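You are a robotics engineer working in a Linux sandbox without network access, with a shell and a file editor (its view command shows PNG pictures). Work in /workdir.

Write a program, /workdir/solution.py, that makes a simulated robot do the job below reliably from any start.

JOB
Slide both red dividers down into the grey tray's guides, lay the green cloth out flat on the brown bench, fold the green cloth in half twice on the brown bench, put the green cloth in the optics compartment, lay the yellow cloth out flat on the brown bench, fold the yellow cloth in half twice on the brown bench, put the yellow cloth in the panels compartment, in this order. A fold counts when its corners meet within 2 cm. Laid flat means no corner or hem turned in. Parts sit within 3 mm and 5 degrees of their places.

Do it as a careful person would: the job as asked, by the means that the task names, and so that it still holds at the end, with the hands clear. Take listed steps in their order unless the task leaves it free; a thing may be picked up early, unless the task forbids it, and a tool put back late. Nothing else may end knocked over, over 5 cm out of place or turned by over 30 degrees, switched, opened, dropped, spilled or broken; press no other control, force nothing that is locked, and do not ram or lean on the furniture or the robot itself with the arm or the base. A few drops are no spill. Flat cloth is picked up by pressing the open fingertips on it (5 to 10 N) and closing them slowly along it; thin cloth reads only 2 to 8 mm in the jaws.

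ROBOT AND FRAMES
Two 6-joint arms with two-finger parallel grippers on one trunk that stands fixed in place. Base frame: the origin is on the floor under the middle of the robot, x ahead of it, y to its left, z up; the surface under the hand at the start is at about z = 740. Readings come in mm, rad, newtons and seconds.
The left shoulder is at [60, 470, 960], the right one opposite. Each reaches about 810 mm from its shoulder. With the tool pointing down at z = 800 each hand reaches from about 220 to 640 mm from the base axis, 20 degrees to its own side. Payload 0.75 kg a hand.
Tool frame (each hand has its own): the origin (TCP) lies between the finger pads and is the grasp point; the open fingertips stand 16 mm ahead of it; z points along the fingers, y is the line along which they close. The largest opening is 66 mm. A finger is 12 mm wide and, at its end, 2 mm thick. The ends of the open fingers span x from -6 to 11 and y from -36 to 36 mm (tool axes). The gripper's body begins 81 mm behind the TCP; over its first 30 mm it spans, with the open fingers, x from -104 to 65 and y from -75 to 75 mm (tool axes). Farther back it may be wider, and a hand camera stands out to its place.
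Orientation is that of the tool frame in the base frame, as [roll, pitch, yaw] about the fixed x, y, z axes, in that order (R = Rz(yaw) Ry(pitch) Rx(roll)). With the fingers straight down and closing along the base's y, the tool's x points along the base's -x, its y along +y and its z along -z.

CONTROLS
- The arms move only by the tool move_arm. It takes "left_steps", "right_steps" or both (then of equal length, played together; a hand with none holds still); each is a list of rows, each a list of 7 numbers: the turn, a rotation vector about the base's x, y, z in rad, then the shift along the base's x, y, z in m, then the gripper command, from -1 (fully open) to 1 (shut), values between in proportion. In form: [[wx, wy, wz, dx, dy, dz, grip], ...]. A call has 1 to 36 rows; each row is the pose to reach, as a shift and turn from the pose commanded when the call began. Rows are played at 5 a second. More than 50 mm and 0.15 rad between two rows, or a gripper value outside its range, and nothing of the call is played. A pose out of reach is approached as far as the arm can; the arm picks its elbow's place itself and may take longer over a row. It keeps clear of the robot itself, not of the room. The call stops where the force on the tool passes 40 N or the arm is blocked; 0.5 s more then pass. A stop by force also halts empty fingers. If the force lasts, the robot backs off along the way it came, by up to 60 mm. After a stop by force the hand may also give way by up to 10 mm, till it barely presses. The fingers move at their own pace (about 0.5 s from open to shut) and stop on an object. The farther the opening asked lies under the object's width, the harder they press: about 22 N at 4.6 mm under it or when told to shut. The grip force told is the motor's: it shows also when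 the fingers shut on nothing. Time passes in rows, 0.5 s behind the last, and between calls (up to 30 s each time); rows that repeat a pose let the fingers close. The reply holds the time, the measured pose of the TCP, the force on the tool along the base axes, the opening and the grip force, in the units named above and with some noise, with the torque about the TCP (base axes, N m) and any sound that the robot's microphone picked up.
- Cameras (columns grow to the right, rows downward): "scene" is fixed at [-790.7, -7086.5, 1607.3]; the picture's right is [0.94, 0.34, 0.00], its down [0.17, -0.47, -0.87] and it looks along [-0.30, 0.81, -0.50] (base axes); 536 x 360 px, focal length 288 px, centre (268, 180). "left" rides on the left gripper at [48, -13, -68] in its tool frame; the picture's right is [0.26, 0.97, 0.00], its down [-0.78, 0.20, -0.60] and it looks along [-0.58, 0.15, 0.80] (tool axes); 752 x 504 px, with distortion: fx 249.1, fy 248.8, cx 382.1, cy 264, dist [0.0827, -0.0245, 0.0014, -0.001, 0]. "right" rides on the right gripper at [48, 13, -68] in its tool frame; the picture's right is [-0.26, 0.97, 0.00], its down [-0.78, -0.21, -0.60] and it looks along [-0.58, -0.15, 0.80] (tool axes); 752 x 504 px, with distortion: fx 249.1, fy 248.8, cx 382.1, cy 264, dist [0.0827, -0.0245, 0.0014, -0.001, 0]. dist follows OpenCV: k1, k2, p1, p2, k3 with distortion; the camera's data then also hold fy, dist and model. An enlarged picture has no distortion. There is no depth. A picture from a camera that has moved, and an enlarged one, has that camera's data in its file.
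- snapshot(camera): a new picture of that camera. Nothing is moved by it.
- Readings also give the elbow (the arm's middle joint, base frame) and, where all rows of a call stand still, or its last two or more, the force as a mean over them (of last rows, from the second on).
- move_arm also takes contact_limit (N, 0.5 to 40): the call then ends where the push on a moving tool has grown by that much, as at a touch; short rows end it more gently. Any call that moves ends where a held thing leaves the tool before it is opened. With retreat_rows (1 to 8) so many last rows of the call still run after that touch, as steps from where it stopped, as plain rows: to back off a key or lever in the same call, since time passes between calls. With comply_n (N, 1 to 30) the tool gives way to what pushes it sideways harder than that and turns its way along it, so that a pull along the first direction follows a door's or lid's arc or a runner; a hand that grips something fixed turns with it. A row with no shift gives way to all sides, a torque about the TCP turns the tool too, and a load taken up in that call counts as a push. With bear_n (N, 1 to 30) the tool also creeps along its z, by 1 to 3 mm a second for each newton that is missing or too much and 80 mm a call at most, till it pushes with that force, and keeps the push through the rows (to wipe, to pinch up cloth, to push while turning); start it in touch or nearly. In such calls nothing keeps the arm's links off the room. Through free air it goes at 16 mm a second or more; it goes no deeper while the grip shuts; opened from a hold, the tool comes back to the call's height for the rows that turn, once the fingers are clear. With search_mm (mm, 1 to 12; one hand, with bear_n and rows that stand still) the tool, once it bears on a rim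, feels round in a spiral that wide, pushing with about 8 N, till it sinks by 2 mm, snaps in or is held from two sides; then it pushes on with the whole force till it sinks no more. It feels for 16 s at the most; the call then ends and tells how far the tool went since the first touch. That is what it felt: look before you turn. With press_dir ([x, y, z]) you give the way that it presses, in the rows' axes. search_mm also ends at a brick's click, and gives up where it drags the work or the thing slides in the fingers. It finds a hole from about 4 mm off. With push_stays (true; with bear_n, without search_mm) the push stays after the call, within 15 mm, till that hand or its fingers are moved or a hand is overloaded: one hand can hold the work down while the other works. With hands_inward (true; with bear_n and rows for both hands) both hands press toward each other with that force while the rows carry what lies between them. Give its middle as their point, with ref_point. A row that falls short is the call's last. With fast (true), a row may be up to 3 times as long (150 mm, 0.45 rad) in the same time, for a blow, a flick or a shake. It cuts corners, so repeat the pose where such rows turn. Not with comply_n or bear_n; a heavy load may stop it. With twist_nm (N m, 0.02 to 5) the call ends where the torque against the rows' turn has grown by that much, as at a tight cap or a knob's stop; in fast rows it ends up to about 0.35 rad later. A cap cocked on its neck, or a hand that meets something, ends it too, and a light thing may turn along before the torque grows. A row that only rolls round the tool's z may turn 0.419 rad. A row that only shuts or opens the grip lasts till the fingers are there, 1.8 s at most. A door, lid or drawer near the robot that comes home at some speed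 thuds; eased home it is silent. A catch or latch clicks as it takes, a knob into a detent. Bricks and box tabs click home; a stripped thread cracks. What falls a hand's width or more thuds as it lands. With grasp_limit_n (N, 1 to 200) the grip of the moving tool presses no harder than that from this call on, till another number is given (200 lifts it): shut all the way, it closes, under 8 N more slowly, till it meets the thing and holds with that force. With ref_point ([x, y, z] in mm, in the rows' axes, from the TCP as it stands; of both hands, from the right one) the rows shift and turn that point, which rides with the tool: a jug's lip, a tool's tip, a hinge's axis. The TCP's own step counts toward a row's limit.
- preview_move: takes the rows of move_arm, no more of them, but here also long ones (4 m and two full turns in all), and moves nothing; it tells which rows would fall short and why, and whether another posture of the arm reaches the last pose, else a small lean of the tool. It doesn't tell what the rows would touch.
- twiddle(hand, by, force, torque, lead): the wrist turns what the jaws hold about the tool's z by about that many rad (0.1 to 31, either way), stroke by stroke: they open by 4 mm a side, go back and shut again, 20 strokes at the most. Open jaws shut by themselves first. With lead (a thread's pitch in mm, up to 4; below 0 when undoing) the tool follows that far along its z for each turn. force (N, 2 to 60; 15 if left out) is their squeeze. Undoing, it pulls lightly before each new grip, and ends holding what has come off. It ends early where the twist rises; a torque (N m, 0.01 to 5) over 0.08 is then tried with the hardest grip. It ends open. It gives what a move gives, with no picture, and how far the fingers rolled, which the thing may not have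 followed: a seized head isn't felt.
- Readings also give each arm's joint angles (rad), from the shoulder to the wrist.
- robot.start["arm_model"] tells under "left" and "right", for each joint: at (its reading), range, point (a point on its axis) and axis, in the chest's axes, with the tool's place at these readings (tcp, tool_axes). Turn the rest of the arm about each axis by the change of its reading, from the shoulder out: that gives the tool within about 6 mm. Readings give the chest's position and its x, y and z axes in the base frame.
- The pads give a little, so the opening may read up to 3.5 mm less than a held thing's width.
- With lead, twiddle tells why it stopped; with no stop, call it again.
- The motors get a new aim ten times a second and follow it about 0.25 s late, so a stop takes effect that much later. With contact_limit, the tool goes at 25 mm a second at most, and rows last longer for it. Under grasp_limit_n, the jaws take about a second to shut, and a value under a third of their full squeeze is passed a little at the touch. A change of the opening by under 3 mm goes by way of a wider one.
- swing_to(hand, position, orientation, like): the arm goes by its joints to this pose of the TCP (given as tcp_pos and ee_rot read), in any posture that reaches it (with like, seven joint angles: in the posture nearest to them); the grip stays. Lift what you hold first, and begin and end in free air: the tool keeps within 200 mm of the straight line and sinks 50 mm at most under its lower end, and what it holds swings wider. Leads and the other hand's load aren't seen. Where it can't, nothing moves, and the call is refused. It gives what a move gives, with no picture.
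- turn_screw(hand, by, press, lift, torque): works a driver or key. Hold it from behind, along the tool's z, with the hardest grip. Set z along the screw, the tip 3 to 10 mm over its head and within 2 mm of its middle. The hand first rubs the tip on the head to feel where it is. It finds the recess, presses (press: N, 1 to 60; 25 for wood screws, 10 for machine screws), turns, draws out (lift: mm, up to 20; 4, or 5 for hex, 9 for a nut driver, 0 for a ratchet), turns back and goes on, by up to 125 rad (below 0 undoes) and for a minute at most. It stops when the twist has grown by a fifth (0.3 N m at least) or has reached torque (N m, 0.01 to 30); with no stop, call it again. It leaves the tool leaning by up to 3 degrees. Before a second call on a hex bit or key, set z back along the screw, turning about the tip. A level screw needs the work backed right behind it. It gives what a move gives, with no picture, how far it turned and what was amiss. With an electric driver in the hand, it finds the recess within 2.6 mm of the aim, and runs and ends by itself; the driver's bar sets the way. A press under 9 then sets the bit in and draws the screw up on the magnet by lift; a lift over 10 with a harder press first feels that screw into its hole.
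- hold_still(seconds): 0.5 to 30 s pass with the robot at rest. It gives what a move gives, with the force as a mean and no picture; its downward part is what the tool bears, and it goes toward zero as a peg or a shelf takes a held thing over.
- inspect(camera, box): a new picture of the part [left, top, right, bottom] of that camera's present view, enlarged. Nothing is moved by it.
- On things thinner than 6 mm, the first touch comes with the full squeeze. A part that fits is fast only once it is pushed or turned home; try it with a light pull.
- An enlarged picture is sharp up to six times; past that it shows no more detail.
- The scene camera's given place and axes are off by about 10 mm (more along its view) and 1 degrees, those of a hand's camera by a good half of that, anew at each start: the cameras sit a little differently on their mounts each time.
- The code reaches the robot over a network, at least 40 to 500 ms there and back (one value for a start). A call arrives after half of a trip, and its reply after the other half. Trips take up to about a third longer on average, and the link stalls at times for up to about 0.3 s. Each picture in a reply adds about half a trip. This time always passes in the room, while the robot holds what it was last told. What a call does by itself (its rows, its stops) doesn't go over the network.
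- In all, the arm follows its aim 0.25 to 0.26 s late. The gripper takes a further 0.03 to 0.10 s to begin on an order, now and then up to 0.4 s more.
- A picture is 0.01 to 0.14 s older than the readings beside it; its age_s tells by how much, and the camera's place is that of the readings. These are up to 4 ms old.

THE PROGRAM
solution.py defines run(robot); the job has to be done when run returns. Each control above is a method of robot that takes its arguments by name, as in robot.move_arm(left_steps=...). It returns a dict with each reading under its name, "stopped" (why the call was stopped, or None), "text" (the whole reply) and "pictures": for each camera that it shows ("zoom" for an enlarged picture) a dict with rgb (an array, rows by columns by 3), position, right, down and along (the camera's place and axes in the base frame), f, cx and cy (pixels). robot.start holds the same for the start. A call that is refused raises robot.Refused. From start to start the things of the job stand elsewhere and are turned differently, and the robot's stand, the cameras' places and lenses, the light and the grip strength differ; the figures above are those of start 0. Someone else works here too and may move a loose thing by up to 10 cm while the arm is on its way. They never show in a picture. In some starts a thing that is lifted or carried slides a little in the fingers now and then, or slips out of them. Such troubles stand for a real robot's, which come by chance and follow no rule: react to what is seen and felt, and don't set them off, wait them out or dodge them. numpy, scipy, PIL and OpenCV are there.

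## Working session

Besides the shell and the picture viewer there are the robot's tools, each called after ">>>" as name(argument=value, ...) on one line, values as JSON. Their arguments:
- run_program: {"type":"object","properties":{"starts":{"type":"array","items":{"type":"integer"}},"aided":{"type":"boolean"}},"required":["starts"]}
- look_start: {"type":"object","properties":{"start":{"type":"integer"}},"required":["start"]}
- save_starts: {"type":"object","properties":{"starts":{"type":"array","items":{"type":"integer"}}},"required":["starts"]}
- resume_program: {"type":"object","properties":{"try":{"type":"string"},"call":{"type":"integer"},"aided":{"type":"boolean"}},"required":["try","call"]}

Start 0 reads:
time_s: 0.0
left_tcp_pos: [402.4, 274.2, 1058.1]
left_ee_rot: [3.131, -0.017, -3.141]
left_wrist_force: [0.0, 0.2, 0.3]
left_torque: [-0.02, 0.03, 0.03]
left_width: 65.9
left_grasp_force: 0.1
left_joint angles: [0.52, 0.133, 0.0, 1.412, 0.0, 1.62, 0.518]
left_elbow: [146.0, 421.1, 1249.9]
right_tcp_pos: [286.1, -31.6, 1034.5]
right_ee_rot: [-3.121, -0.012, -3.135]
right_wrist_force: [0.6, 0.6, 0.6]
right_torque: [-0.02, 0.04, -0.01]
right_width: 65.9
right_grasp_force: 0.0
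right_joint angles: [1.094, 0.522, 0.0, 0.901, 0.002, 1.742, 1.087]
right_elbow: [152.0, -291.0, 1190.1]
chest position: [0.2, -0.1, 959.9]
chest axes: [[1.0, 0.0, 0.0], [0.0, 1.0, 0.0], [0.0, 0.0, 1.0]]
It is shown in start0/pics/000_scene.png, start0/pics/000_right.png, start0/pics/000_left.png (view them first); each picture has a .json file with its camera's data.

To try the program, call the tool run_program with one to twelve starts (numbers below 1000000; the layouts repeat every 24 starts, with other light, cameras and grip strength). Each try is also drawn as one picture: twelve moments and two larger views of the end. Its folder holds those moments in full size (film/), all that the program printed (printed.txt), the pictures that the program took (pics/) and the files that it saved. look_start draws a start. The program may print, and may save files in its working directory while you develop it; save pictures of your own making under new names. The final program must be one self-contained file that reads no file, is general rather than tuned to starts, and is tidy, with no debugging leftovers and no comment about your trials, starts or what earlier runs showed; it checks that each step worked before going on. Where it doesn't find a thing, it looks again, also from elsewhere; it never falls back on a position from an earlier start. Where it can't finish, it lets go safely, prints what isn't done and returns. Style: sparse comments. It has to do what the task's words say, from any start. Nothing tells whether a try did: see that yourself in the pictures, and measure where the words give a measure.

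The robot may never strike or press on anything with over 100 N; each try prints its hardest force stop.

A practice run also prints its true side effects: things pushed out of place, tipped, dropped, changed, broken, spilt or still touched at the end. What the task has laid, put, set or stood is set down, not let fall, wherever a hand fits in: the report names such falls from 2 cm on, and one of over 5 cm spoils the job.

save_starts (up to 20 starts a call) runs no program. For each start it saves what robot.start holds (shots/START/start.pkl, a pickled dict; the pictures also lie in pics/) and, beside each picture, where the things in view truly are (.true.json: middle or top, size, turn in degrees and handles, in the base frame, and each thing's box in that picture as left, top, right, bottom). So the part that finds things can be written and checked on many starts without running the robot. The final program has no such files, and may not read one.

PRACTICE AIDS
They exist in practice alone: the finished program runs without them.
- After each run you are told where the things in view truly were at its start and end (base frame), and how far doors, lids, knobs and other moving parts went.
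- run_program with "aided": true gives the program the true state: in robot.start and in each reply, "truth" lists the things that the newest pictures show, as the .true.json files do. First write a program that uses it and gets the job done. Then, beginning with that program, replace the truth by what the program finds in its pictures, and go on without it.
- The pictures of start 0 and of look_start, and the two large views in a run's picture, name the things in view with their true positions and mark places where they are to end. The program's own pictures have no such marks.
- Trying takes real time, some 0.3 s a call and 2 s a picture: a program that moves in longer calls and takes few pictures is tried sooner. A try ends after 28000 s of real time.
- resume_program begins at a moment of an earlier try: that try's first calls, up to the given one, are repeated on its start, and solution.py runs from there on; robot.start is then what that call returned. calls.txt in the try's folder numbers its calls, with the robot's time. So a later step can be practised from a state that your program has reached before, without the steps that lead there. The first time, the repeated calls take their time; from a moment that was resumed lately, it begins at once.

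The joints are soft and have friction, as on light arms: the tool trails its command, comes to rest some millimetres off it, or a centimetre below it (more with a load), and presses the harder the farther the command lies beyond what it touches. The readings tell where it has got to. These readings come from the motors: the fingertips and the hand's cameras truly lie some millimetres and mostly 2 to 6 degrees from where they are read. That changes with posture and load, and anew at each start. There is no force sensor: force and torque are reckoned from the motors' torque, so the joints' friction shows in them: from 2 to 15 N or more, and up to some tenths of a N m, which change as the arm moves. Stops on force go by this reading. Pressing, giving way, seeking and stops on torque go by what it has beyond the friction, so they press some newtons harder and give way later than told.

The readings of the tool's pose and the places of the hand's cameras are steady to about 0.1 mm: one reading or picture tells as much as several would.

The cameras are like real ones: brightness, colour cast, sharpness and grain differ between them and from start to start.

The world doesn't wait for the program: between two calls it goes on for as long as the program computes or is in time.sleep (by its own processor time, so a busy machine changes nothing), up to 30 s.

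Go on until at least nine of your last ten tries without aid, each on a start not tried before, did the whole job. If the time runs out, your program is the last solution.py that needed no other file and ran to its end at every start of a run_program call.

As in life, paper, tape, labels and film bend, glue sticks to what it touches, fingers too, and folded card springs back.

```bash
cd /workdir; ls -laR . | head -60; cat start0/pics/*.json; nproc; free -g; python3 -V; pip list 2>/dev/null
```

```text
.:
total 16
drwxr-xr-x  4 agent agent 4096 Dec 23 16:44 .
drwxr-xr-x 22 root  root  4096 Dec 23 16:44 ..
drwxr-xr-x  2 agent agent 4096 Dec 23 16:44 pics
drwxr-xr-x  3 agent agent 4096 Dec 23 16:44 start0

./pics:
total 8
drwxr-xr-x 2 agent agent 4096 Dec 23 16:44 .
drwxr-xr-x 4 agent agent 4096 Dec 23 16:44 ..

./start0:
total 12
drwxr-xr-x 3 agent agent 4096 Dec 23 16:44 .
drwxr-xr-x 4 agent agent 4096 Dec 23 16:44 ..
drwxr-xr-x 2 agent agent 4096 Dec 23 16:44 pics

./start0/pics:
total 1232
drwxr-xr-x 2 agent agent   4096 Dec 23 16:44 .
drwxr-xr-x 3 agent agent   4096 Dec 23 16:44 ..
-rw-r--r-- 1 agent agent    274 Jan  1  1970 000_left.json
-rw-r--r-- 1 agent agent 390785 Jan  1  1970 000_left.png
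-rw-r--r-- 1 agent agent    276 Jan  1  1970 000_right.json
-rw-r--r-- 1 agent agent 538567 Jan  1  1970 000_right.png
-rw-r--r-- 1 agent agent    197 Jan  1  1970 000_scene.json
-rw-r--r-- 1 agent agent 305608 Jan  1  1970 000_scene.png
{"position": [356.8, 261.3, 1126.0], "right": [-0.2539, 0.9671, 0.0153], "down": [0.7862, 0.1972, 0.5857], "along": [0.5634, 0.1608, -0.8103], "f": 249.1, "cx": 382.1, "cy": 264.0, "fy": 248.8, "dist": [0.0827, -0.0245, 0.0014, -0.001, 0], "model": "radial", "age_s": 0.023}{"position": [239.1, -17.7, 1102.0], "right": [0.2504, 0.9678, -0.0231], "down": [0.7837, -0.1888, 0.5917], "along": [0.5683, -0.1663, -0.8058], "f": 249.1, "cx": 382.1, "cy": 264.0, "fy": 248.8, "dist": [0.0827, -0.0245, 0.0014, -0.001, 0], "model": "radial", "age_s": 0.048}{"position": [-790.7, -7086.5, 1607.3], "right": [0.9393, 0.3432, 0.0], "down": [0.1713, -0.4689, -0.8665], "along": [-0.2973, 0.8138, -0.4993], "f": 288.3, "cx": 268.0, "cy": 180.0, "age_s": 0.05}2
               total        used        free      shared  buff/cache   available
Mem:               3           0           3           0           0           3
Swap:              0           0           0
Python 3.13.15
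```

View /workdir/start0/pics/000_scene.png

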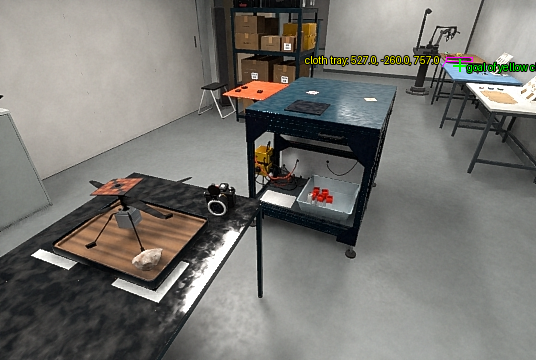

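View /workdir/start0/pics/000_right.png

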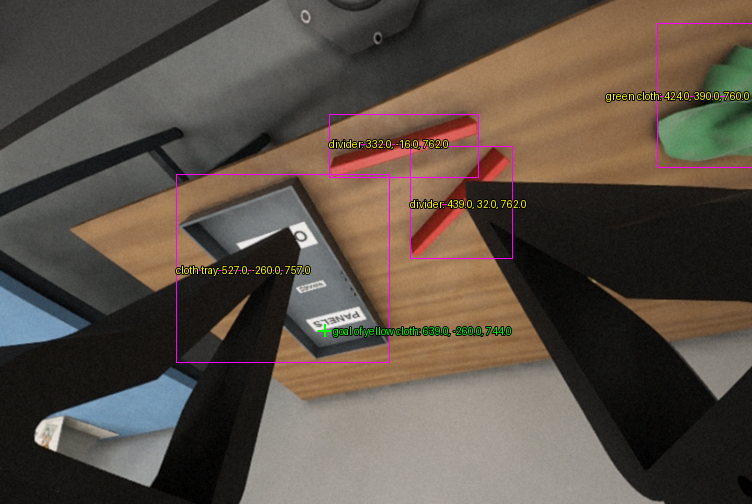

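View /workdir/start0/pics/000_left.png

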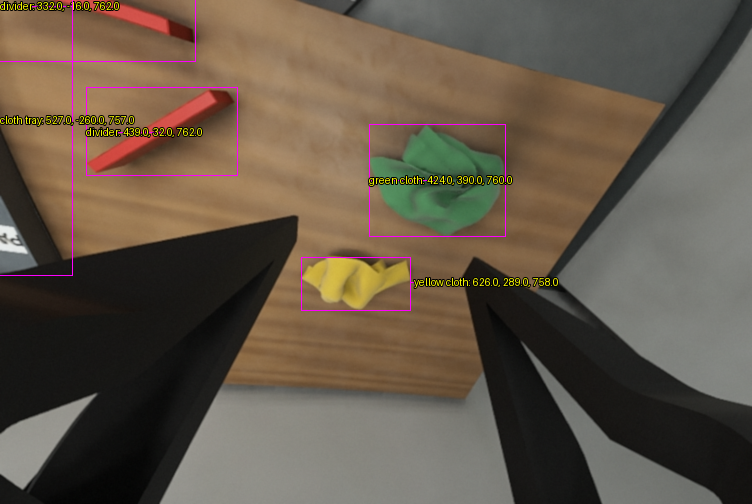

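>>> save_starts(starts=[0,1,2,3,4,5,6,7,8,9,10,11])

```text
shots/0: start.pkl, pics/000_scene.true.json, pics/000_right.true.json, pics/000_left.true.json
shots/1: start.pkl, pics/000_scene.true.json, pics/000_right.true.json, pics/000_left.true.json
shots/2: start.pkl, pics/000_scene.true.json, pics/000_right.true.json, pics/000_left.true.json
shots/3: start.pkl, pics/000_scene.true.json, pics/000_right.true.json, pics/000_left.true.json
shots/4: start.pkl, pics/000_scene.true.json, pics/000_right.true.json, pics/000_left.true.json
shots/5: start.pkl, pics/000_scene.true.json, pics/000_right.true.json, pics/000_left.true.json
shots/6: start.pkl, pics/000_scene.true.json, pics/000_right.true.json, pics/000_left.true.json
shots/7: start.pkl, pics/000_scene.true.json, pics/000_right.true.json, pics/000_left.true.json
shots/8: start.pkl, pics/000_scene.true.json, pics/000_right.true.json, pics/000_left.true.json
shots/9: start.pkl, pics/000_scene.true.json, pics/000_right.true.json, pics/000_left.true.json
shots/10: start.pkl, pics/000_scene.true.json, pics/000_right.true.json, pics/000_left.true.json
shots/11: start.pkl, pics/000_scene.true.json, pics/000_right.true.json, pics/000_left.true.json
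```

>>> look_start(start=1)

```text
time_s: 0.0
left_tcp_pos: [335.4, 112.8, 985.2]
left_ee_rot: [3.124, -0.012, 3.14]
left_wrist_force: [-0.6, 0.6, -0.4]
left_torque: [-0.05, 0.01, -0.03]
left_width: 66.0
left_grasp_force: 0.1
left_joint angles: [0.915, 0.346, 0.0, 1.349, 0.0, 1.468, 0.911]
left_elbow: [156.0, 345.1, 1222.0]
right_tcp_pos: [260.8, -125.3, 1079.5]
right_ee_rot: [-3.126, -0.011, -3.136]
right_wrist_force: [0.3, -0.3, 1.2]
right_torque: [-0.01, 0.0, 0.01]
right_width: 66.0
right_grasp_force: 0.1
right_joint angles: [1.044, 0.154, 0.0, 1.311, 0.002, 1.696, 1.037]
right_elbow: [112.8, -380.0, 1247.0]
chest position: [-0.2, 0.1, 959.8]
chest axes: [[1.0, 0.0, 0.0], [0.0, 1.0, 0.0], [0.0, 0.0, 1.0]]
pictures: runs/002_start1/pics/000_scene.png, runs/002_start1/pics/000_right.png, runs/002_start1/pics/000_left.png
```

```bash
cd /workdir; cat shots/0/pics/*.true.json; echo; python3 -c "
import pickle
d=pickle.load(open('shots/0/start.pkl','rb'))
for k,v in d.items():
    if k=='pictures':
        for c,p in v.items(): print(c,{a:(b.shape if hasattr(b,'shape') else b) for a,b in p.items()})
    else: print(k,v)
"; python3 -c "import cv2,scipy,numpy;print(cv2.__version__,scipy.__version__,numpy.__version__)"; python3 -c "import matplotlib"; which gcc g++ cc
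```

```text
{"time_s": 0.0, "things": [{"name": "divider", "centre": [439.0, 32.0, 762.0], "size": [179.0, 12.0, 44.0], "yaw": -54.0, "tilt": 0, "foot_top_z": [740.0, 784.0], "box": [86, 87, 237, 175]}, {"name": "divider", "centre": [332.0, -16.0, 762.0], "size": [179.0, 12.0, 44.0], "yaw": 86.0, "tilt": 0, "foot_top_z": [740.0, 784.0], "box": [-35, -47, 195, 61]}, {"name": "green cloth", "centre": [424.0, 390.0, 760.0], "corners": [[363.0, 345.0, 754.0], [472.0, 311.0, 743.0], [512.0, 434.0, 744.0], [399.0, 474.0, 743.0]], "top_z": 794.0, "own_corners": [[414.0, 370.0, 741.0], [377.0, 331.0, 744.0], [416.0, 279.0, 756.0], [491.0, 452.0, 741.0]], "lies_open": 0.3, "box": [369, 124, 505, 236]}, {"name": "brown bench", "top": [635.0, 50.0, 740.0], "size": [1180.0, 680.0], "yaw": -90.0}, {"name": "yellow cloth", "centre": [626.0, 289.0, 758.0], "corners": [[574.0, 374.0, 743.0], [645.0, 192.0, 741.0], [685.0, 252.0, 747.0], [618.0, 392.0, 741.0]], "top_z": 795.0, "own_corners": [[574.0, 374.0, 743.0], [599.0, 297.0, 741.0], [616.0, 204.0, 741.0], [611.0, 346.0, 760.0]], "lies_open": 0.22, "box": [301, 257, 410, 310]}, {"name": "panels compartment", "top": [639.0, -260.0, 744.0], "size": [176.0, 166.0], "yaw": -90.0}, {"name": "cloth tray", "centre": [527.0, -260.0, 757.0], "size": [188.0, 402.0, 34.0], "yaw": -90.0, "tilt": 0, "foot_top_z": [740.0, 774.0], "box": [-67, -34, 72, 275]}]}{"time_s": 0.0, "things": [{"name": "divider", "centre": [439.0, 32.0, 762.0], "size": [179.0, 12.0, 44.0], "yaw": -54.0, "tilt": 0, "foot_top_z": [740.0, 784.0], "box": [410, 146, 512, 258]}, {"name": "divider", "centre": [332.0, -16.0, 762.0], "size": [179.0, 12.0, 44.0], "yaw": 86.0, "tilt": 0, "foot_top_z": [740.0, 784.0], "box": [329, 114, 478, 177]}, {"name": "green cloth", "centre": [424.0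, 390.0, 760.0], "corners": [[363.0, 345.0, 754.0], [472.0, 311.0, 743.0], [512.0, 434.0, 744.0], [399.0, 474.0, 743.0]], "top_z": 794.0, "own_corners": [[414.0, 370.0, 741.0], [377.0, 331.0, 744.0], [416.0, 279.0, 756.0], [491.0, 452.0, 741.0]], "lies_open": 0.3, "box": [657, 23, 821, 167]}, {"name": "brown bench", "top": [635.0, 50.0, 740.0], "size": [1180.0, 680.0], "yaw": -90.0}, {"name": "yellow cloth", "centre": [626.0, 289.0, 758.0], "corners": [[574.0, 374.0, 743.0], [645.0, 192.0, 741.0], [685.0, 252.0, 747.0], [618.0, 392.0, 741.0]], "top_z": 795.0, "own_corners": [[574.0, 374.0, 743.0], [599.0, 297.0, 741.0], [616.0, 204.0, 741.0], [611.0, 346.0, 760.0]], "lies_open": 0.22}, {"name": "panels compartment", "top": [639.0, -260.0, 744.0], "size": [176.0, 166.0], "yaw": -90.0}, {"name": "cloth tray", "centre": [527.0, -260.0, 757.0], "size": [188.0, 402.0, 34.0], "yaw": -90.0, "tilt": 0, "foot_top_z": [740.0, 774.0], "box": [176, 174, 389, 362]}]}{"time_s": 0.0, "things": [{"name": "divider", "centre": [439.0, 32.0, 762.0], "size": [179.0, 12.0, 44.0], "yaw": -54.0, "tilt": 0, "foot_top_z": [740.0, 784.0]}, {"name": "divider", "centre": [332.0, -16.0, 762.0], "size": [179.0, 12.0, 44.0], "yaw": 86.0, "tilt": 0, "foot_top_z": [740.0, 784.0]}, {"name": "green cloth", "centre": [424.0, 390.0, 760.0], "corners": [[363.0, 345.0, 754.0], [472.0, 311.0, 743.0], [512.0, 434.0, 744.0], [399.0, 474.0, 743.0]], "top_z": 794.0, "own_corners": [[414.0, 370.0, 741.0], [377.0, 331.0, 744.0], [416.0, 279.0, 756.0], [491.0, 452.0, 741.0]], "lies_open": 0.3}, {"name": "brown bench", "top": [635.0, 50.0, 740.0], "size": [1180.0, 680.0], "yaw": -90.0}, {"name": "yellow cloth", "centre": [626.0, 289.0, 758.0], "corners": [[574.0, 374.0, 743.0], [645.0, 192.0, 741.0], [685.0, 252.0, 747.0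], [618.0, 392.0, 741.0]], "top_z": 795.0, "own_corners": [[574.0, 374.0, 743.0], [599.0, 297.0, 741.0], [616.0, 204.0, 741.0], [611.0, 346.0, 760.0]], "lies_open": 0.22}, {"name": "panels compartment", "top": [639.0, -260.0, 744.0], "size": [176.0, 166.0], "yaw": -90.0}, {"name": "cloth tray", "centre": [527.0, -260.0, 757.0], "size": [188.0, 402.0, 34.0], "yaw": -90.0, "tilt": 0, "foot_top_z": [740.0, 774.0], "box": [446, 57, 472, 61]}]}
stopped None
text time_s: 0.0
left_tcp_pos: [402.4, 274.2, 1058.1]
left_ee_rot: [3.131, -0.017, -3.141]
left_wrist_force: [0.0, 0.2, 0.3]
left_torque: [-0.02, 0.03, 0.03]
left_width: 65.9
left_grasp_force: 0.1
left_joint angles: [0.52, 0.133, 0.0, 1.412, 0.0, 1.62, 0.518]
left_elbow: [146.0, 421.1, 1249.9]
right_tcp_pos: [286.1, -31.6, 1034.5]
right_ee_rot: [-3.121, -0.012, -3.135]
right_wrist_force: [0.6, 0.6, 0.6]
right_torque: [-0.02, 0.04, -0.01]
right_width: 65.9
right_grasp_force: 0.0
right_joint angles: [1.094, 0.522, 0.0, 0.901, 0.002, 1.742, 1.087]
right_elbow: [152.0, -291.0, 1190.1]
chest position: [0.2, -0.1, 959.9]
chest axes: [[1.0, 0.0, 0.0], [0.0, 1.0, 0.0], [0.0, 0.0, 1.0]]
time_s 0.0
left_tcp_pos [402.4, 274.2, 1058.1]
left_ee_rot [3.131, -0.017, -3.141]
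left_wrist_force [0.0, 0.2, 0.3]
left_torque [-0.02, 0.03, 0.03]
left_width 65.9
left_grasp_force 0.1
left_joint angles [0.52, 0.133, 0.0, 1.412, 0.0, 1.62, 0.518]
left_elbow [146.0, 421.1, 1249.9]
right_tcp_pos [286.1, -31.6, 1034.5]
right_ee_rot [-3.121, -0.012, -3.135]
right_wrist_force [0.6, 0.6, 0.6]
right_torque [-0.02, 0.04, -0.01]
right_width 65.9
right_grasp_force 0.0
right_joint angles [1.094, 0.522, 0.0, 0.901, 0.002, 1.742, 1.087]
right_elbow [152.0, -291.0, 1190.1]
chest position [0.2, -0.1, 959.9]
chest axes [[1.0, 0.0, 0.0], [0.0, 1.0, 0.0], [0.0, 0.0, 1.0]]
scene {'position': (3,), 'right': (3,), 'down': (3,), 'along': (3,), 'f': 288.3, 'cx': 268.0, 'cy': 180.0, 'age_s': 0.05, 'rgb': (360, 536, 3)}
right {'position': (3,), 'right': (3,), 'down': (3,), 'along': (3,), 'f': 249.1, 'cx': 382.1, 'cy': 264.0, 'fy': 248.8, 'dist': (5,), 'model': 'radial', 'age_s': 0.048, 'rgb': (504, 752, 3)}
left {'position': (3,), 'right': (3,), 'down': (3,), 'along': (3,), 'f': 249.1, 'cx': 382.1, 'cy': 264.0, 'fy': 248.8, 'dist': (5,), 'model': 'radial', 'age_s': 0.023, 'rgb': (504, 752, 3)}
arm_model {'left': {'at': [0.51958, 0.13212, 0.0, 1.41127, -0.0007, 1.61914, 0.51854], 'range': [[-3.05433, 3.05433], [-1.81514, 1.22173], [0.0, 0.0], [0.03491, 3.10669], [-3.05433, 3.05433], [-1.8326, 2.19911], [-3.05433, 3.05433]], 'point': [[60.0, 470.0, -48.0], [60.0, 470.0, 0.0], [60.0, 470.0, 0.0], [145.5, 421.1, 289.5], [319.1, 321.8, 295.0], [405.8, 272.1, 297.7], [404.0, 273.3, 193.0]], 'axis': [[0.0, 0.0, -1.0], [0.4966, 0.868, 0.0], [0.0, 0.0, 0.0], [0.4966, 0.868, 0.0], [-0.8677, 0.4964, -0.0274], [0.4966, 0.868, 0.0007], [0.0178, -0.011, 0.9998]], 'slides': [False, False, False, False, False, False, False], 'tcp': [402.4, 274.3, 98.0], 'tool_axes': [[-0.9999, 0.0002, 0.017],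 [0.0004, 0.9999, 0.011], [-0.017, 0.011, -0.9998]]}, 'right': {'at': [1.09432, 0.52255, 0.0, 0.90094, 0.00157, 1.74236, 1.08664], 'range': [[-3.05433, 3.05433], [-1.81514, 1.22173], [0.0, 0.0], [0.03491, 3.10669], [-3.05433, 3.05433], [-1.8326, 2.19911], [-3.05433, 3.05433]], 'point': [[60.0, -470.0, -48.1], [60.0, -470.0, 0.0], [60.0, -470.0, 0.0], [152.3, -291.1, 230.2], [243.1, -115.3, 259.6], [288.5, -27.4, 274.3], [287.1, -29.6, 169.6]], 'axis': [[0.0, 0.0, 1.0], [-0.8886, 0.4587, 0.0], [0.0, 0.0, 0.0], [-0.8886, 0.4587, 0.0], [0.4537, 0.879, 0.1468], [-0.8887, 0.4585, 0.0016], [-0.0125, -0.0208, -0.9997]], 'slides': [False, False, False, False, False, False, False], 'tcp': [286.0, -31.6, 74.6], 'tool_axes': [[-0.9999, -0.007, 0.0119], [-0.0072, 0.9998, -0.0207], [-0.0118, -0.0208, -0.9997]]}}
4.12.0 1.16.1 2.3.5Traceback (most recent call last):
  File "<string>", line 1, in <module>
    import matplotlib
ModuleNotFoundError: No module named 'matplotlib'
which: no gcc in (/usr/local/sbin:/usr/local/bin:/usr/sbin:/usr/bin:/sbin:/bin)
which: no g++ in (/usr/local/sbin:/usr/local/bin:/usr/sbin:/usr/bin:/sbin:/bin)
which: no cc in (/usr/local/sbin:/usr/local/bin:/usr/sbin:/usr/bin:/sbin:/bin)
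```

>>> save_starts(starts=[12,13,14,15,16,17,18,19,20,21,22,23])

```text
shots/12: start.pkl, pics/000_scene.true.json, pics/000_right.true.json, pics/000_left.true.json
shots/13: start.pkl, pics/000_scene.true.json, pics/000_right.true.json, pics/000_left.true.json
shots/14: start.pkl, pics/000_scene.true.json, pics/000_right.true.json, pics/000_left.true.json
shots/15: start.pkl, pics/000_scene.true.json, pics/000_right.true.json, pics/000_left.true.json
shots/16: start.pkl, pics/000_scene.true.json, pics/000_right.true.json, pics/000_left.true.json
shots/17: start.pkl, pics/000_scene.true.json, pics/000_right.true.json, pics/000_left.true.json
shots/18: start.pkl, pics/000_scene.true.json, pics/000_right.true.json, pics/000_left.true.json
shots/19: start.pkl, pics/000_scene.true.json, pics/000_right.true.json, pics/000_left.true.json
shots/20: start.pkl, pics/000_scene.true.json, pics/000_right.true.json, pics/000_left.true.json
shots/21: start.pkl, pics/000_scene.true.json, pics/000_right.true.json, pics/000_left.true.json
shots/22: start.pkl, pics/000_scene.true.json, pics/000_right.true.json, pics/000_left.true.json
shots/23: start.pkl, pics/000_scene.true.json, pics/000_right.true.json, pics/000_left.true.json
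```

```bash
cd /workdir; python3 -c "
import json,glob,pickle
for s in range(24):
    T={}
    for c in ['scene','right','left']:
        for t in json.load(open(f'shots/{s}/pics/000_{c}.true.json'))['things']:
            T[(t['name'],tuple(t.get('centre',t.get('top'))))]=t
    d=pickle.load(open(f'shots/{s}/start.pkl','rb'))
    print('==',s,d['left_tcp_pos'],d['right_tcp_pos'])
    for k,t in sorted(T.items()):
        print('   ',t['name'],t.get('centre',t.get('top')),t.get('size'),t.get('yaw'),t.get('lies_open',''),t.get('top_z',''))
"
python3 -c "
import cv2,numpy as np
for b in range(4):
    rows=[]
    for s in range(b*6,b*6+6,2):
        r=[]
        for ss in (s,s+1):
            for c in ['right','left']:
                im=cv2.imread(f'shots/{ss}/pics/000_{c}.png'); im=cv2.resize(im,(500,335),interpolation=cv2.INTER_AREA)
                cv2.putText(im,f'{ss} {c}',(5,20),0,0.7,(255,255,255),2)
                r.append(im)
        rows.append(np.hstack(r))
    cv2.imwrite(f'/tmp/m{b}.png',np.vstack(rows))
"
```

```text
== 0 [402.4, 274.2, 1058.1] [286.1, -31.6, 1034.5]
    brown bench [635.0, 50.0, 740.0] [1180.0, 680.0] -90.0  
    cloth tray [527.0, -260.0, 757.0] [188.0, 402.0, 34.0] -90.0  
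    divider [332.0, -16.0, 762.0] [179.0, 12.0, 44.0] 86.0  
    divider [439.0, 32.0, 762.0] [179.0, 12.0, 44.0] -54.0  
    green cloth [424.0, 390.0, 760.0] None None 0.3 794.0
    panels compartment [639.0, -260.0, 744.0] [176.0, 166.0] -90.0  
    yellow cloth [626.0, 289.0, 758.0] None None 0.22 795.0
== 1 [335.4, 112.8, 985.2] [260.8, -125.3, 1079.5]
    brown bench [585.0, -100.0, 740.0] [1180.0, 680.0] -90.0  
    divider [394.0, -157.0, 762.0] [179.0, 12.0, 44.0] 166.0  
    divider [550.0, -75.0, 762.0] [179.0, 12.0, 44.0] -170.0  
    green cloth [341.0, 162.0, 758.0] None None 0.27 787.0
    optics compartment [365.0, -410.0, 744.0] [176.0, 166.0] -90.0  
    panels compartment [589.0, -410.0, 744.0] [176.0, 166.0] -90.0  
    yellow cloth [532.0, 215.0, 762.0] None None 0.23 807.0
== 2 [436.5, 362.7, 995.0] [388.2, -618.6, 950.8]
    brown bench [585.0, 100.0, 740.0] [1180.0, 680.0] -90.0  
    divider [332.0, 27.0, 762.0] [179.0, 12.0, 44.0] -128.0  
    divider [565.0, 40.0, 762.0] [179.0, 12.0, 44.0] 172.0  
    green cloth [329.0, 439.0, 757.0] None None 0.29 786.0
    optics compartment [365.0, -210.0, 744.0] [176.0, 166.0] -90.0  
    panels compartment [589.0, -210.0, 744.0] [176.0, 166.0] -90.0  
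    yellow cloth [524.0, 314.0, 759.0] None None 0.24 795.0
== 3 [366.1, 202.7, 1029.5] [329.1, -127.4, 1021.6]
    brown bench [585.0, 0.0, 740.0] [1180.0, 680.0] -90.0  
    cloth tray [477.0, -310.0, 757.0] [188.0, 402.0, 34.0] -90.0  
    divider [328.0, -45.0, 762.0] [179.0, 12.0, 44.0] 97.0  
    divider [509.0, -60.0, 762.0] [179.0, 12.0, 44.0] -122.0  
    green cloth [331.0, 352.0, 758.0] None None 0.29 793.0
    optics compartment [365.0, -310.0, 744.0] [176.0, 166.0] -90.0  
    panels compartment [589.0, -310.0, 744.0] [176.0, 166.0] -90.0  
    yellow cloth [601.0, 262.0, 758.0] None None 0.23 793.0
== 4 [315.5, 161.1, 1049.7] [281.3, -61.3, 1055.6]
    brown bench [585.0, 0.0, 740.0] [1180.0, 680.0] -90.0  
    cloth tray [477.0, -310.0, 757.0] [188.0, 402.0, 34.0] -90.0  
    divider [348.0, -4.0, 762.0] [179.0, 12.0, 44.0] 78.0  
    divider [535.0, -49.0, 762.0] [179.0, 12.0, 44.0] 160.0  
    green cloth [342.0, 351.0, 758.0] None None 0.26 807.0
    optics compartment [365.0, -310.0, 744.0] [176.0, 166.0] -90.0  
    panels compartment [589.0, -310.0, 744.0] [176.0, 166.0] -90.0  
    yellow cloth [586.0, 267.0, 756.0] None None 0.22 787.0
== 5 [319.1, 153.2, 1055.2] [387.5, -152.1, 960.7]
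    brown bench [635.0, -50.0, 740.0] [1180.0, 680.0] -90.0  
    cloth tray [527.0, -360.0, 757.0] [188.0, 402.0, 34.0] -90.0  
    divider [350.0, -11.0, 762.0] [179.0, 12.0, 44.0] 100.0  
    divider [544.0, 9.0, 762.0] [179.0, 12.0, 44.0] -57.0  
    green cloth [362.0, 260.0, 754.0] None None 0.25 781.0
    optics compartment [415.0, -360.0, 744.0] [176.0, 166.0] -90.0  
    yellow cloth [605.0, 224.0, 762.0] None None 0.21 806.0
== 6 [319.1, 309.7, 1024.3] [347.2, -54.7, 959.5]
    brown bench [585.0, 100.0, 740.0] [1180.0, 680.0] -90.0  
    cloth tray [477.0, -210.0, 757.0] [188.0, 402.0, 34.0] -90.0  
    divider [299.0, 126.0, 762.0] [179.0, 12.0, 44.0] 86.0  
    divider [454.0, 35.0, 762.0] [179.0, 12.0, 44.0] -102.0  
    green cloth [361.0, 424.0, 758.0] None None 0.28 789.0
    optics compartment [365.0, -210.0, 744.0] [176.0, 166.0] -90.0  
    panels compartment [589.0, -210.0, 744.0] [176.0, 166.0] -90.0  
    yellow cloth [552.0, 292.0, 758.0] None None 0.25 800.0
== 7 [323.3, 142.9, 1034.5] [371.8, -188.9, 995.1]
    brown bench [585.0, -100.0, 740.0] [1180.0, 680.0] -90.0  
    cloth tray [477.0, -410.0, 757.0] [188.0, 402.0, 34.0] -90.0  
    divider [371.0, -127.0, 762.0] [179.0, 12.0, 44.0] -99.0  
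    divider [621.0, -181.0, 762.0] [179.0, 12.0, 44.0] 29.0  
    green cloth [310.0, 221.0, 757.0] None None 0.27 786.0
    optics compartment [365.0, -410.0, 744.0] [176.0, 166.0] -90.0  
    panels compartment [589.0, -410.0, 744.0] [176.0, 166.0] -90.0  
    yellow cloth [580.0, 140.0, 757.0] None None 0.22 797.0
== 8 [265.1, 117.9, 1078.3] [304.7, -179.4, 1072.2]
    brown bench [585.0, -100.0, 740.0] [1180.0, 680.0] -90.0  
    cloth tray [477.0, -410.0, 757.0] [188.0, 402.0, 34.0] -90.0  
    divider [397.0, -89.0, 762.0] [179.0, 12.0, 44.0] 47.0  
    divider [566.0, -99.0, 762.0] [179.0, 12.0, 44.0] 116.0  
    green cloth [339.0, 274.0, 756.0] None None 0.31 787.0
    optics compartment [365.0, -410.0, 744.0] [176.0, 166.0] -90.0  
    panels compartment [589.0, -410.0, 744.0] [176.0, 166.0] -90.0  
    yellow cloth [578.0, 181.0, 762.0] None None 0.23 805.0
== 9 [316.2, 159.9, 1068.8] [334.3, -708.9, 1071.7]
    brown bench [635.0, -50.0, 740.0] [1180.0, 680.0] -90.0  
    divider [384.0, -64.0, 762.0] [179.0, 12.0, 44.0] 53.0  
    divider [601.0, -64.0, 762.0] [179.0, 12.0, 44.0] 173.0  
    green cloth [398.0, 294.0, 758.0] None None 0.29 790.0
    optics compartment [415.0, -360.0, 744.0] [176.0, 166.0] -90.0  
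    panels compartment [639.0, -360.0, 744.0] [176.0, 166.0] -90.0  
    yellow cloth [590.0, 246.0, 762.0] None None 0.21 818.0
== 10 [332.3, 121.0, 1010.2] [382.1, -166.5, 986.2]
    brown bench [585.0, -100.0, 740.0] [1180.0, 680.0] -90.0  
    cloth tray [477.0, -410.0, 757.0] [188.0, 402.0, 34.0] -90.0  
    divider [347.0, -170.0, 762.0] [179.0, 12.0, 44.0] -118.0  
    divider [599.0, -83.0, 762.0] [179.0, 12.0, 44.0] -105.0  
    green cloth [356.0, 179.0, 759.0] None None 0.28 790.0
    optics compartment [365.0, -410.0, 744.0] [176.0, 166.0] -90.0  
    panels compartment [589.0, -410.0, 744.0] [176.0, 166.0] -90.0  
    yellow cloth [567.0, 184.0, 760.0] None None 0.19 799.0
== 11 [286.3, 35.5, 1047.7] [406.2, -388.8, 1056.5]
    brown bench [585.0, -200.0, 740.0] [1180.0, 680.0] -90.0  
    cloth tray [477.0, -510.0, 757.0] [188.0, 402.0, 34.0] -90.0  
    divider [369.0, -267.0, 762.0] [179.0, 12.0, 44.0] -118.0  
    divider [606.0, -326.0, 762.0] [179.0, 12.0, 44.0] 129.0  
    green cloth [351.0, 70.0, 761.0] None None 0.28 793.0
    optics compartment [365.0, -510.0, 744.0] [176.0, 166.0] -90.0  
    panels compartment [589.0, -510.0, 744.0] [176.0, 166.0] -90.0  
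    yellow cloth [540.0, 29.0, 761.0] None None 0.19 807.0
== 12 [362.9, 206.6, 1009.0] [342.7, -80.5, 1021.1]
    cloth tray [477.0, -310.0, 757.0] [188.0, 402.0, 34.0] -90.0  
    divider [387.0, 73.0, 762.0] [179.0, 12.0, 44.0] -81.0  
    divider [535.0, -1.0, 762.0] [179.0, 12.0, 44.0] -42.0  
    green cloth [315.0, 253.0, 753.0] None None 0.33 783.0
    optics compartment [365.0, -310.0, 744.0] [176.0, 166.0] -90.0  
    panels compartment [589.0, -310.0, 744.0] [176.0, 166.0] -90.0  
    yellow cloth [563.0, 255.0, 760.0] None None 0.26 805.0
== 13 [363.1, 272.6, 1042.2] [283.3, -56.6, 1059.4]
    brown bench [585.0, 0.0, 740.0] [1180.0, 680.0] -90.0  
    cloth tray [477.0, -310.0, 757.0] [188.0, 402.0, 34.0] -90.0  
    divider [390.0, -28.0, 762.0] [179.0, 12.0, 44.0] -103.0  
    divider [582.0, 58.0, 762.0] [179.0, 12.0, 44.0] 81.0  
    green cloth [356.0, 279.0, 758.0] None None 0.28 790.0
    optics compartment [365.0, -310.0, 744.0] [176.0, 166.0] -90.0  
    panels compartment [589.0, -310.0, 744.0] [176.0, 166.0] -90.0  
    yellow cloth [592.0, 218.0, 761.0] None None 0.26 799.0
== 14 [332.2, 120.4, 984.6] [330.9, -709.4, 984.4]
    brown bench [635.0, -50.0, 740.0] [1180.0, 680.0] -90.0  
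    divider [445.0, -54.0, 762.0] [179.0, 12.0, 44.0] -76.0  
    divider [642.0, -131.0, 762.0] [179.0, 12.0, 44.0] 73.0  
    green cloth [373.0, 224.0, 754.0] None None 0.34 786.0
    optics compartment [415.0, -360.0, 744.0] [176.0, 166.0] -90.0  
    yellow cloth [626.0, 204.0, 760.0] None None 0.24 799.0
== 15 [332.1, 121.6, 1037.6] [324.9, -139.3, 1056.9]
    brown bench [585.0, -100.0, 740.0] [1180.0, 680.0] -90.0  
    cloth tray [477.0, -410.0, 757.0] [188.0, 402.0, 34.0] -90.0  
    divider [376.0, -197.0, 762.0] [179.0, 12.0, 44.0] 106.0  
    divider [522.0, -126.0, 762.0] [179.0, 12.0, 44.0] 94.0  
    green cloth [362.0, 270.0, 757.0] None None 0.28 793.0
    optics compartment [365.0, -410.0, 744.0] [176.0, 166.0] -90.0  
    panels compartment [589.0, -410.0, 744.0] [176.0, 166.0] -90.0  
    yellow cloth [535.0, 161.0, 761.0] None None 0.2 802.0
== 16 [400.5, 308.0, 1021.8] [348.6, -47.7, 1011.4]
    brown bench [635.0, 50.0, 740.0] [1180.0, 680.0] -90.0  
    cloth tray [527.0, -260.0, 757.0] [188.0, 402.0, 34.0] -90.0  
    divider [413.0, -40.0, 762.0] [179.0, 12.0, 44.0] 82.0  
    divider [647.0, 96.0, 762.0] [179.0, 12.0, 44.0] 143.0  
    green cloth [377.0, 423.0, 758.0] None None 0.27 794.0
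    optics compartment [415.0, -260.0, 744.0] [176.0, 166.0] -90.0  
    panels compartment [639.0, -260.0, 744.0] [176.0, 166.0] -90.0  
    yellow cloth [596.0, 260.0, 755.0] None None 0.32 789.0
== 17 [307.2, 176.0, 1085.6] [334.9, -110.0, 1042.9]
    cloth tray [477.0, -310.0, 757.0] [188.0, 402.0, 34.0] -90.0  
    divider [382.0, -78.0, 762.0] [179.0, 12.0, 44.0] 40.0  
    divider [563.0, -49.0, 762.0] [179.0, 12.0, 44.0] -82.0  
    green cloth [322.0, 354.0, 758.0] None None 0.32 790.0
    optics compartment [365.0, -310.0, 744.0] [176.0, 166.0] -90.0  
    panels compartment [589.0, -310.0, 744.0] [176.0, 166.0] -90.0  
    yellow cloth [532.0, 239.0, 753.0] None None 0.42 789.0
== 18 [392.9, 275.3, 1013.4] [346.3, -61.7, 984.9]
    brown bench [585.0, 0.0, 740.0] [1180.0, 680.0] -90.0  
    cloth tray [477.0, -310.0, 757.0] [188.0, 402.0, 34.0] -90.0  
    divider [351.0, -4.0, 762.0] [179.0, 12.0, 44.0] -56.0  
    divider [517.0, 47.0, 762.0] [179.0, 12.0, 44.0] -106.0  
    green cloth [346.0, 385.0, 759.0] None None 0.27 786.0
    optics compartment [365.0, -310.0, 744.0] [176.0, 166.0] -90.0  
    yellow cloth [567.0, 258.0, 757.0] None None 0.24 793.0
== 19 [263.5, 121.1, 1077.4] [331.8, -118.8, 981.3]
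    brown bench [635.0, -50.0, 740.0] [1180.0, 680.0] -90.0  
    cloth tray [527.0, -360.0, 757.0] [188.0, 402.0, 34.0] -90.0  
    divider [373.0, -23.0, 762.0] [179.0, 12.0, 44.0] 60.0  
    divider [475.0, -174.0, 762.0] [179.0, 12.0, 44.0] -23.0  
    green cloth [385.0, 292.0, 757.0] None None 0.31 784.0
    optics compartment [415.0, -360.0, 744.0] [176.0, 166.0] -90.0  
    panels compartment [639.0, -360.0, 744.0] [176.0, 166.0] -90.0  
    yellow cloth [642.0, 160.0, 756.0] None None 0.21 787.0
== 20 [305.4, 180.0, 1061.1] [273.3, -94.4, 1059.3]
    brown bench [585.0, 0.0, 740.0] [1180.0, 680.0] -90.0  
    cloth tray [477.0, -310.0, 757.0] [188.0, 402.0, 34.0] -90.0  
    divider [320.0, -43.0, 762.0] [179.0, 12.0, 44.0] 57.0  
    divider [483.0, -47.0, 762.0] [179.0, 12.0, 44.0] 32.0  
    green cloth [314.0, 303.0, 763.0] None None 0.24 805.0
    optics compartment [365.0, -310.0, 744.0] [176.0, 166.0] -90.0  
    panels compartment [589.0, -310.0, 744.0] [176.0, 166.0] -90.0  
    yellow cloth [578.0, 301.0, 757.0] None None 0.21 792.0
== 21 [357.9, 217.3, 1067.4] [345.2, -67.4, 1025.8]
    brown bench [585.0, 0.0, 740.0] [1180.0, 680.0] -90.0  
    cloth tray [477.0, -310.0, 757.0] [188.0, 402.0, 34.0] -90.0  
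    divider [358.0, -48.0, 762.0] [179.0, 12.0, 44.0] -56.0  
    divider [529.0, -5.0, 762.0] [179.0, 12.0, 44.0] 92.0  
    green cloth [343.0, 358.0, 754.0] None None 0.34 788.0
    optics compartment [365.0, -310.0, 744.0] [176.0, 166.0] -90.0  
    panels compartment [589.0, -310.0, 744.0] [176.0, 166.0] -90.0  
    yellow cloth [591.0, 220.0, 761.0] None None 0.24 799.0
== 22 [345.6, 293.6, 1038.4] [387.7, -621.5, 949.9]
    divider [458.0, 75.0, 762.0] [179.0, 12.0, 44.0] 49.0  
    divider [522.0, -41.0, 762.0] [179.0, 12.0, 44.0] 173.0  
    green cloth [332.0, 355.0, 754.0] None None 0.31 788.0
    panels compartment [589.0, -210.0, 744.0] [176.0, 166.0] -90.0  
    yellow cloth [559.0, 337.0, 762.0] None None 0.21 816.0
== 23 [434.7, 320.8, 1042.7] [333.7, -113.3, 995.8]
    brown bench [585.0, 0.0, 740.0] [1180.0, 680.0] -90.0  
    cloth tray [477.0, -310.0, 757.0] [188.0, 402.0, 34.0] -90.0  
    divider [314.0, -75.0, 762.0] [179.0, 12.0, 44.0] -117.0  
    divider [531.0, -10.0, 762.0] [179.0, 12.0, 44.0] 110.0  
    green cloth [318.0, 238.0, 754.0] None None 0.32 782.0
    optics compartment [365.0, -310.0, 744.0] [176.0, 166.0] -90.0  
    panels compartment [589.0, -310.0, 744.0] [176.0, 166.0] -90.0  
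    yellow cloth [557.0, 282.0, 755.0] None None 0.27 794.0
```

View /tmp/m0.png

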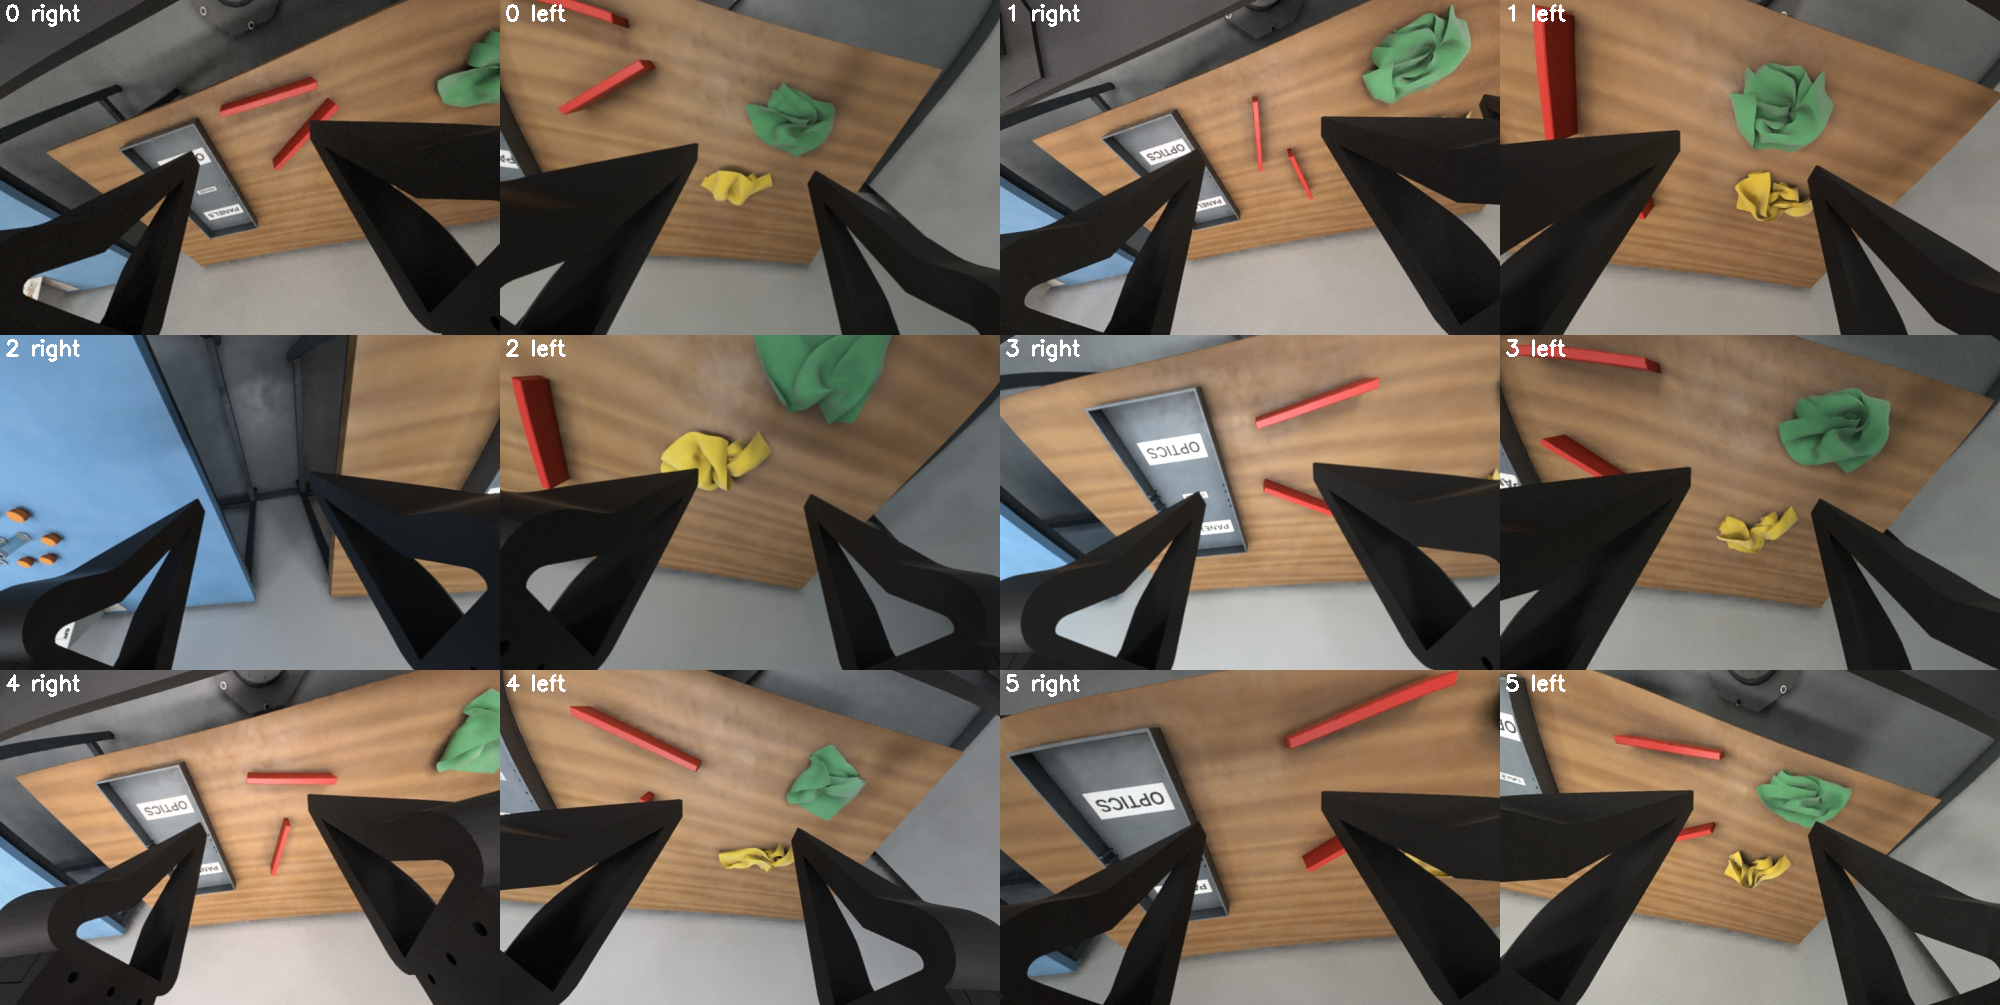

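```bash
mkdir -p /workdir/dev && cd /workdir && cat > dev/ex0.py <<'EOF'
import numpy as np, pickle, os, time
from scipy.spatial.transform import Rotation as Ro
def Rof(r,h): return Ro.from_euler('xyz',r[h+'_ee_rot']).as_matrix()
def down(yaw=0,tilt=0):
    return (Ro.from_euler('z',yaw)*Ro.from_euler('y',-tilt)).as_matrix()@np.diag([-1.,1,-1])
class S: pass
def run(robot):
    log=[]
    r=robot.start
    print(os.getcwd(), r.keys())
    print(r.get('truth'))
    def go(h,p,R,g=-1,**kw):
        nonlocal r
        dp=np.array(p)-np.array(r[h+'_tcp_pos']); w=Ro.from_matrix(R@Rof(r,h).T).as_rotvec()
        n=int(max(np.linalg.norm(dp)/35,np.linalg.norm(w)/0.12))+1
        rows=[[*(w*k/n),*(dp*k/n/1000),g] for k in range(1,n+1)]
        rows=[[float(x) for x in q] for q in rows]
        t=time.time()
        r=robot.move_arm(**{h+'_steps':rows},**kw)
        print('go',h,p,'n',n,'dt',round(time.time()-t,2),list(r['pictures']) if 'pictures' in r else None)
        print(r['text'])
        log.append(r)
    def snap(c):
        t=time.time()
        q=robot.snapshot(camera=c); log.append(q); print('snap',round(time.time()-t,2),q.keys(),q['text'][:300]); print(q.get('truth'))
    go('right',[527,-260,950],down(0,0.0)); snap('right')
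    go('right',[560,-260,860],down(0,0.3)); snap('right')
    q=robot.inspect(camera='right',box=[150,50,600,350]); log.append(q); print(q['text'],{k:v for k,v in q['pictures']['zoom'].items() if k!='rgb'},q['pictures']['zoom']['rgb'].shape)
    go('right',[527,-230,850],down(1.57,0.0)); snap('right')
    q=robot.inspect(camera='right',box=[250,100,500,270]); log.append(q)
    q=robot.inspect(camera='scene',box=[400,0,536,100]); log.append(q)
    pickle.dump(log,open('log.pkl','wb'))
EOF
cp dev/ex0.py solution.py
```

```text
(no output)
```

>>> run_program(starts=[0], aided=true)

```text
start 0: the program ran to its end; ended at 8 s after 9 calls; force stops 0; side effects: none; picture: runs/004_start0/film.png
truly, at the start (base frame, mm): divider middle [439.0, 32.0, 762.0], turned -54.0 degrees; divider middle [332.0, -16.0, 762.0], turned 86.0 degrees; green cloth middle [424.0, 390.0, 760.0], its own corners [[414.0, 370.0, 741.0], [377.0, 331.0, 744.0], [416.0, 279.0, 756.0], [491.0, 452.0, 741.0]], 30% lying open; brown bench top [635.0, 50.0, 740.0], turned -90.0 degrees; yellow cloth middle [626.0, 289.0, 758.0], its own corners [[574.0, 374.0, 743.0], [599.0, 297.0, 741.0], [616.0, 204.0, 741.0], [611.0, 346.0, 760.0]], 22% lying open; panels compartment top [639.0, -260.0, 744.0], turned -90.0 degrees; cloth tray middle [527.0, -260.0, 757.0], turned -90.0 degrees
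truly, at the end (base frame, mm): divider middle [439.0, 32.0, 762.0], turned -54.0 degrees; divider middle [332.0, -16.0, 762.0], turned 86.0 degrees; green cloth middle [424.0, 390.0, 760.0], its own corners [[414.0, 370.0, 741.0], [377.0, 331.0, 744.0], [416.0, 279.0, 756.0], [491.0, 452.0, 741.0]], 30% lying open; brown bench top [635.0, 50.0, 740.0], turned -90.0 degrees; optics compartment top [415.0, -260.0, 744.0], turned -90.0 degrees; yellow cloth middle [626.0, 289.0, 758.0], its own corners [[574.0, 374.0, 743.0], [599.0, 297.0, 741.0], [616.0, 204.0, 741.0], [611.0, 346.0, 760.0]], 22% lying open; panels compartment top [639.0, -260.0, 744.0], turned -90.0 degrees; cloth tray middle [527.0, -260.0, 757.0], turned -90.0 degrees
.0, 774.0]}]
1.73 times; it has an f, cx and cy of its own {'position': array([ 496.9, -250.1,  913.8]), 'right': array([0.2291, 0.9698, 0.084 ]), 'down': array([ 0.5621, -0.2022,  0.802 ]), 'along': array([ 0.7947, -0.1365, -0.5915]), 'f': 431.3, 'cx': 386.1, 'cy': 356.0, 'age_s': 0.049} (503, 752, 3)
go right [527, -230, 850] n 14 dt 2.26 []
time_s: 7.5
left_tcp_pos: [402.6, 274.3, 1058.0]
left_ee_rot: [3.129, -0.016, -3.141]
left_wrist_force: [1.1, -0.8, 0.1]
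left_torque: [0.01, 0.03, 0.0]
left_width: 65.9
left_grasp_force: 0.2
left_joint angles: [0.52, 0.131, 0.0, 1.412, -0.002, 1.616, 0.518]
left_elbow: [144.8, 421.1, 1250.0]
right_tcp_pos: [524.5, -232.8, 845.1]
right_ee_rot: [3.116, 0.014, -1.587]
right_wrist_force: [-4.1, -1.6, 0.7]
right_torque: [-0.01, 0.01, -0.06]
right_width: 65.9
right_grasp_force: 0.1
right_joint angles: [0.463, 0.721, 0.0, 1.194, 0.026, 1.244, -1.101]
right_elbow: [277.0, -361.9, 1146.2]
right joints allow a turn about the tool's z of: [4.014, -1.92]
chest position: [0.2, -0.1, 959.9]
chest axes: [[1.0, 0.0, 0.0], [0.0, 1.0, 0.0], [0.0, 0.0, 1.0]]
snap 1.09 dict_keys(['stopped', 'text', 'taken', 'truth', 'pictures']) taken
[{'name': 'divider', 'centre': [439.0, 32.0, 762.0], 'size': [179.0, 12.0, 44.0], 'yaw': -54.0, 'tilt': 0, 'foot_top_z': [740.0, 784.0]}, {'name': 'divider', 'centre': [332.0, -16.0, 762.0], 'size': [179.0, 12.0, 44.0], 'yaw': 86.0, 'tilt': 0, 'foot_top_z': [740.0, 784.0]}, {'name': 'green cloth', 'centre': [424.0, 390.0, 760.0], 'corners': [[363.0, 345.0, 754.0], [472.0, 311.0, 743.0], [512.0, 434.0, 744.0], [399.0, 474.0, 743.0]], 'top_z': 794.0, 'own_corners': [[414.0, 370.0, 741.0], [377.0, 331.0, 744.0], [416.0, 279.0, 756.0], [491.0, 452.0, 741.0]], 'lies_open': 0.3}, {'name': 'brown bench', 'top': [635.0, 50.0, 740.0], 'size': [1180.0, 680.0], 'yaw': -90.0}, {'name': 'optics compartment', 'top': [415.0, -260.0, 744.0], 'size': [176.0, 166.0], 'yaw': -90.0}, {'name': 'yellow cloth', 'centre': [626.0, 289.0, 758.0], 'corners': [[574.0, 374.0, 743.0], [645.0, 192.0, 741.0], [685.0, 252.0, 747.0], [618.0, 392.0, 741.0]], 'top_z': 795.0, 'own_corners': [[574.0, 374.0, 743.0], [599.0, 297.0, 741.0], [616.0, 204.0, 741.0], [611.0, 346.0, 760.0]], 'lies_open': 0.22}, {'name': 'panels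 compartment', 'top': [639.0, -260.0, 744.0], 'size': [176.0, 166.0], 'yaw': -90.0}, {'name': 'cloth tray', 'centre': [527.0, -260.0, 757.0], 'size': [188.0, 402.0, 34.0], 'yaw': -90.0, 'tilt': 0, 'foot_top_z': [740.0, 774.0]}]
```

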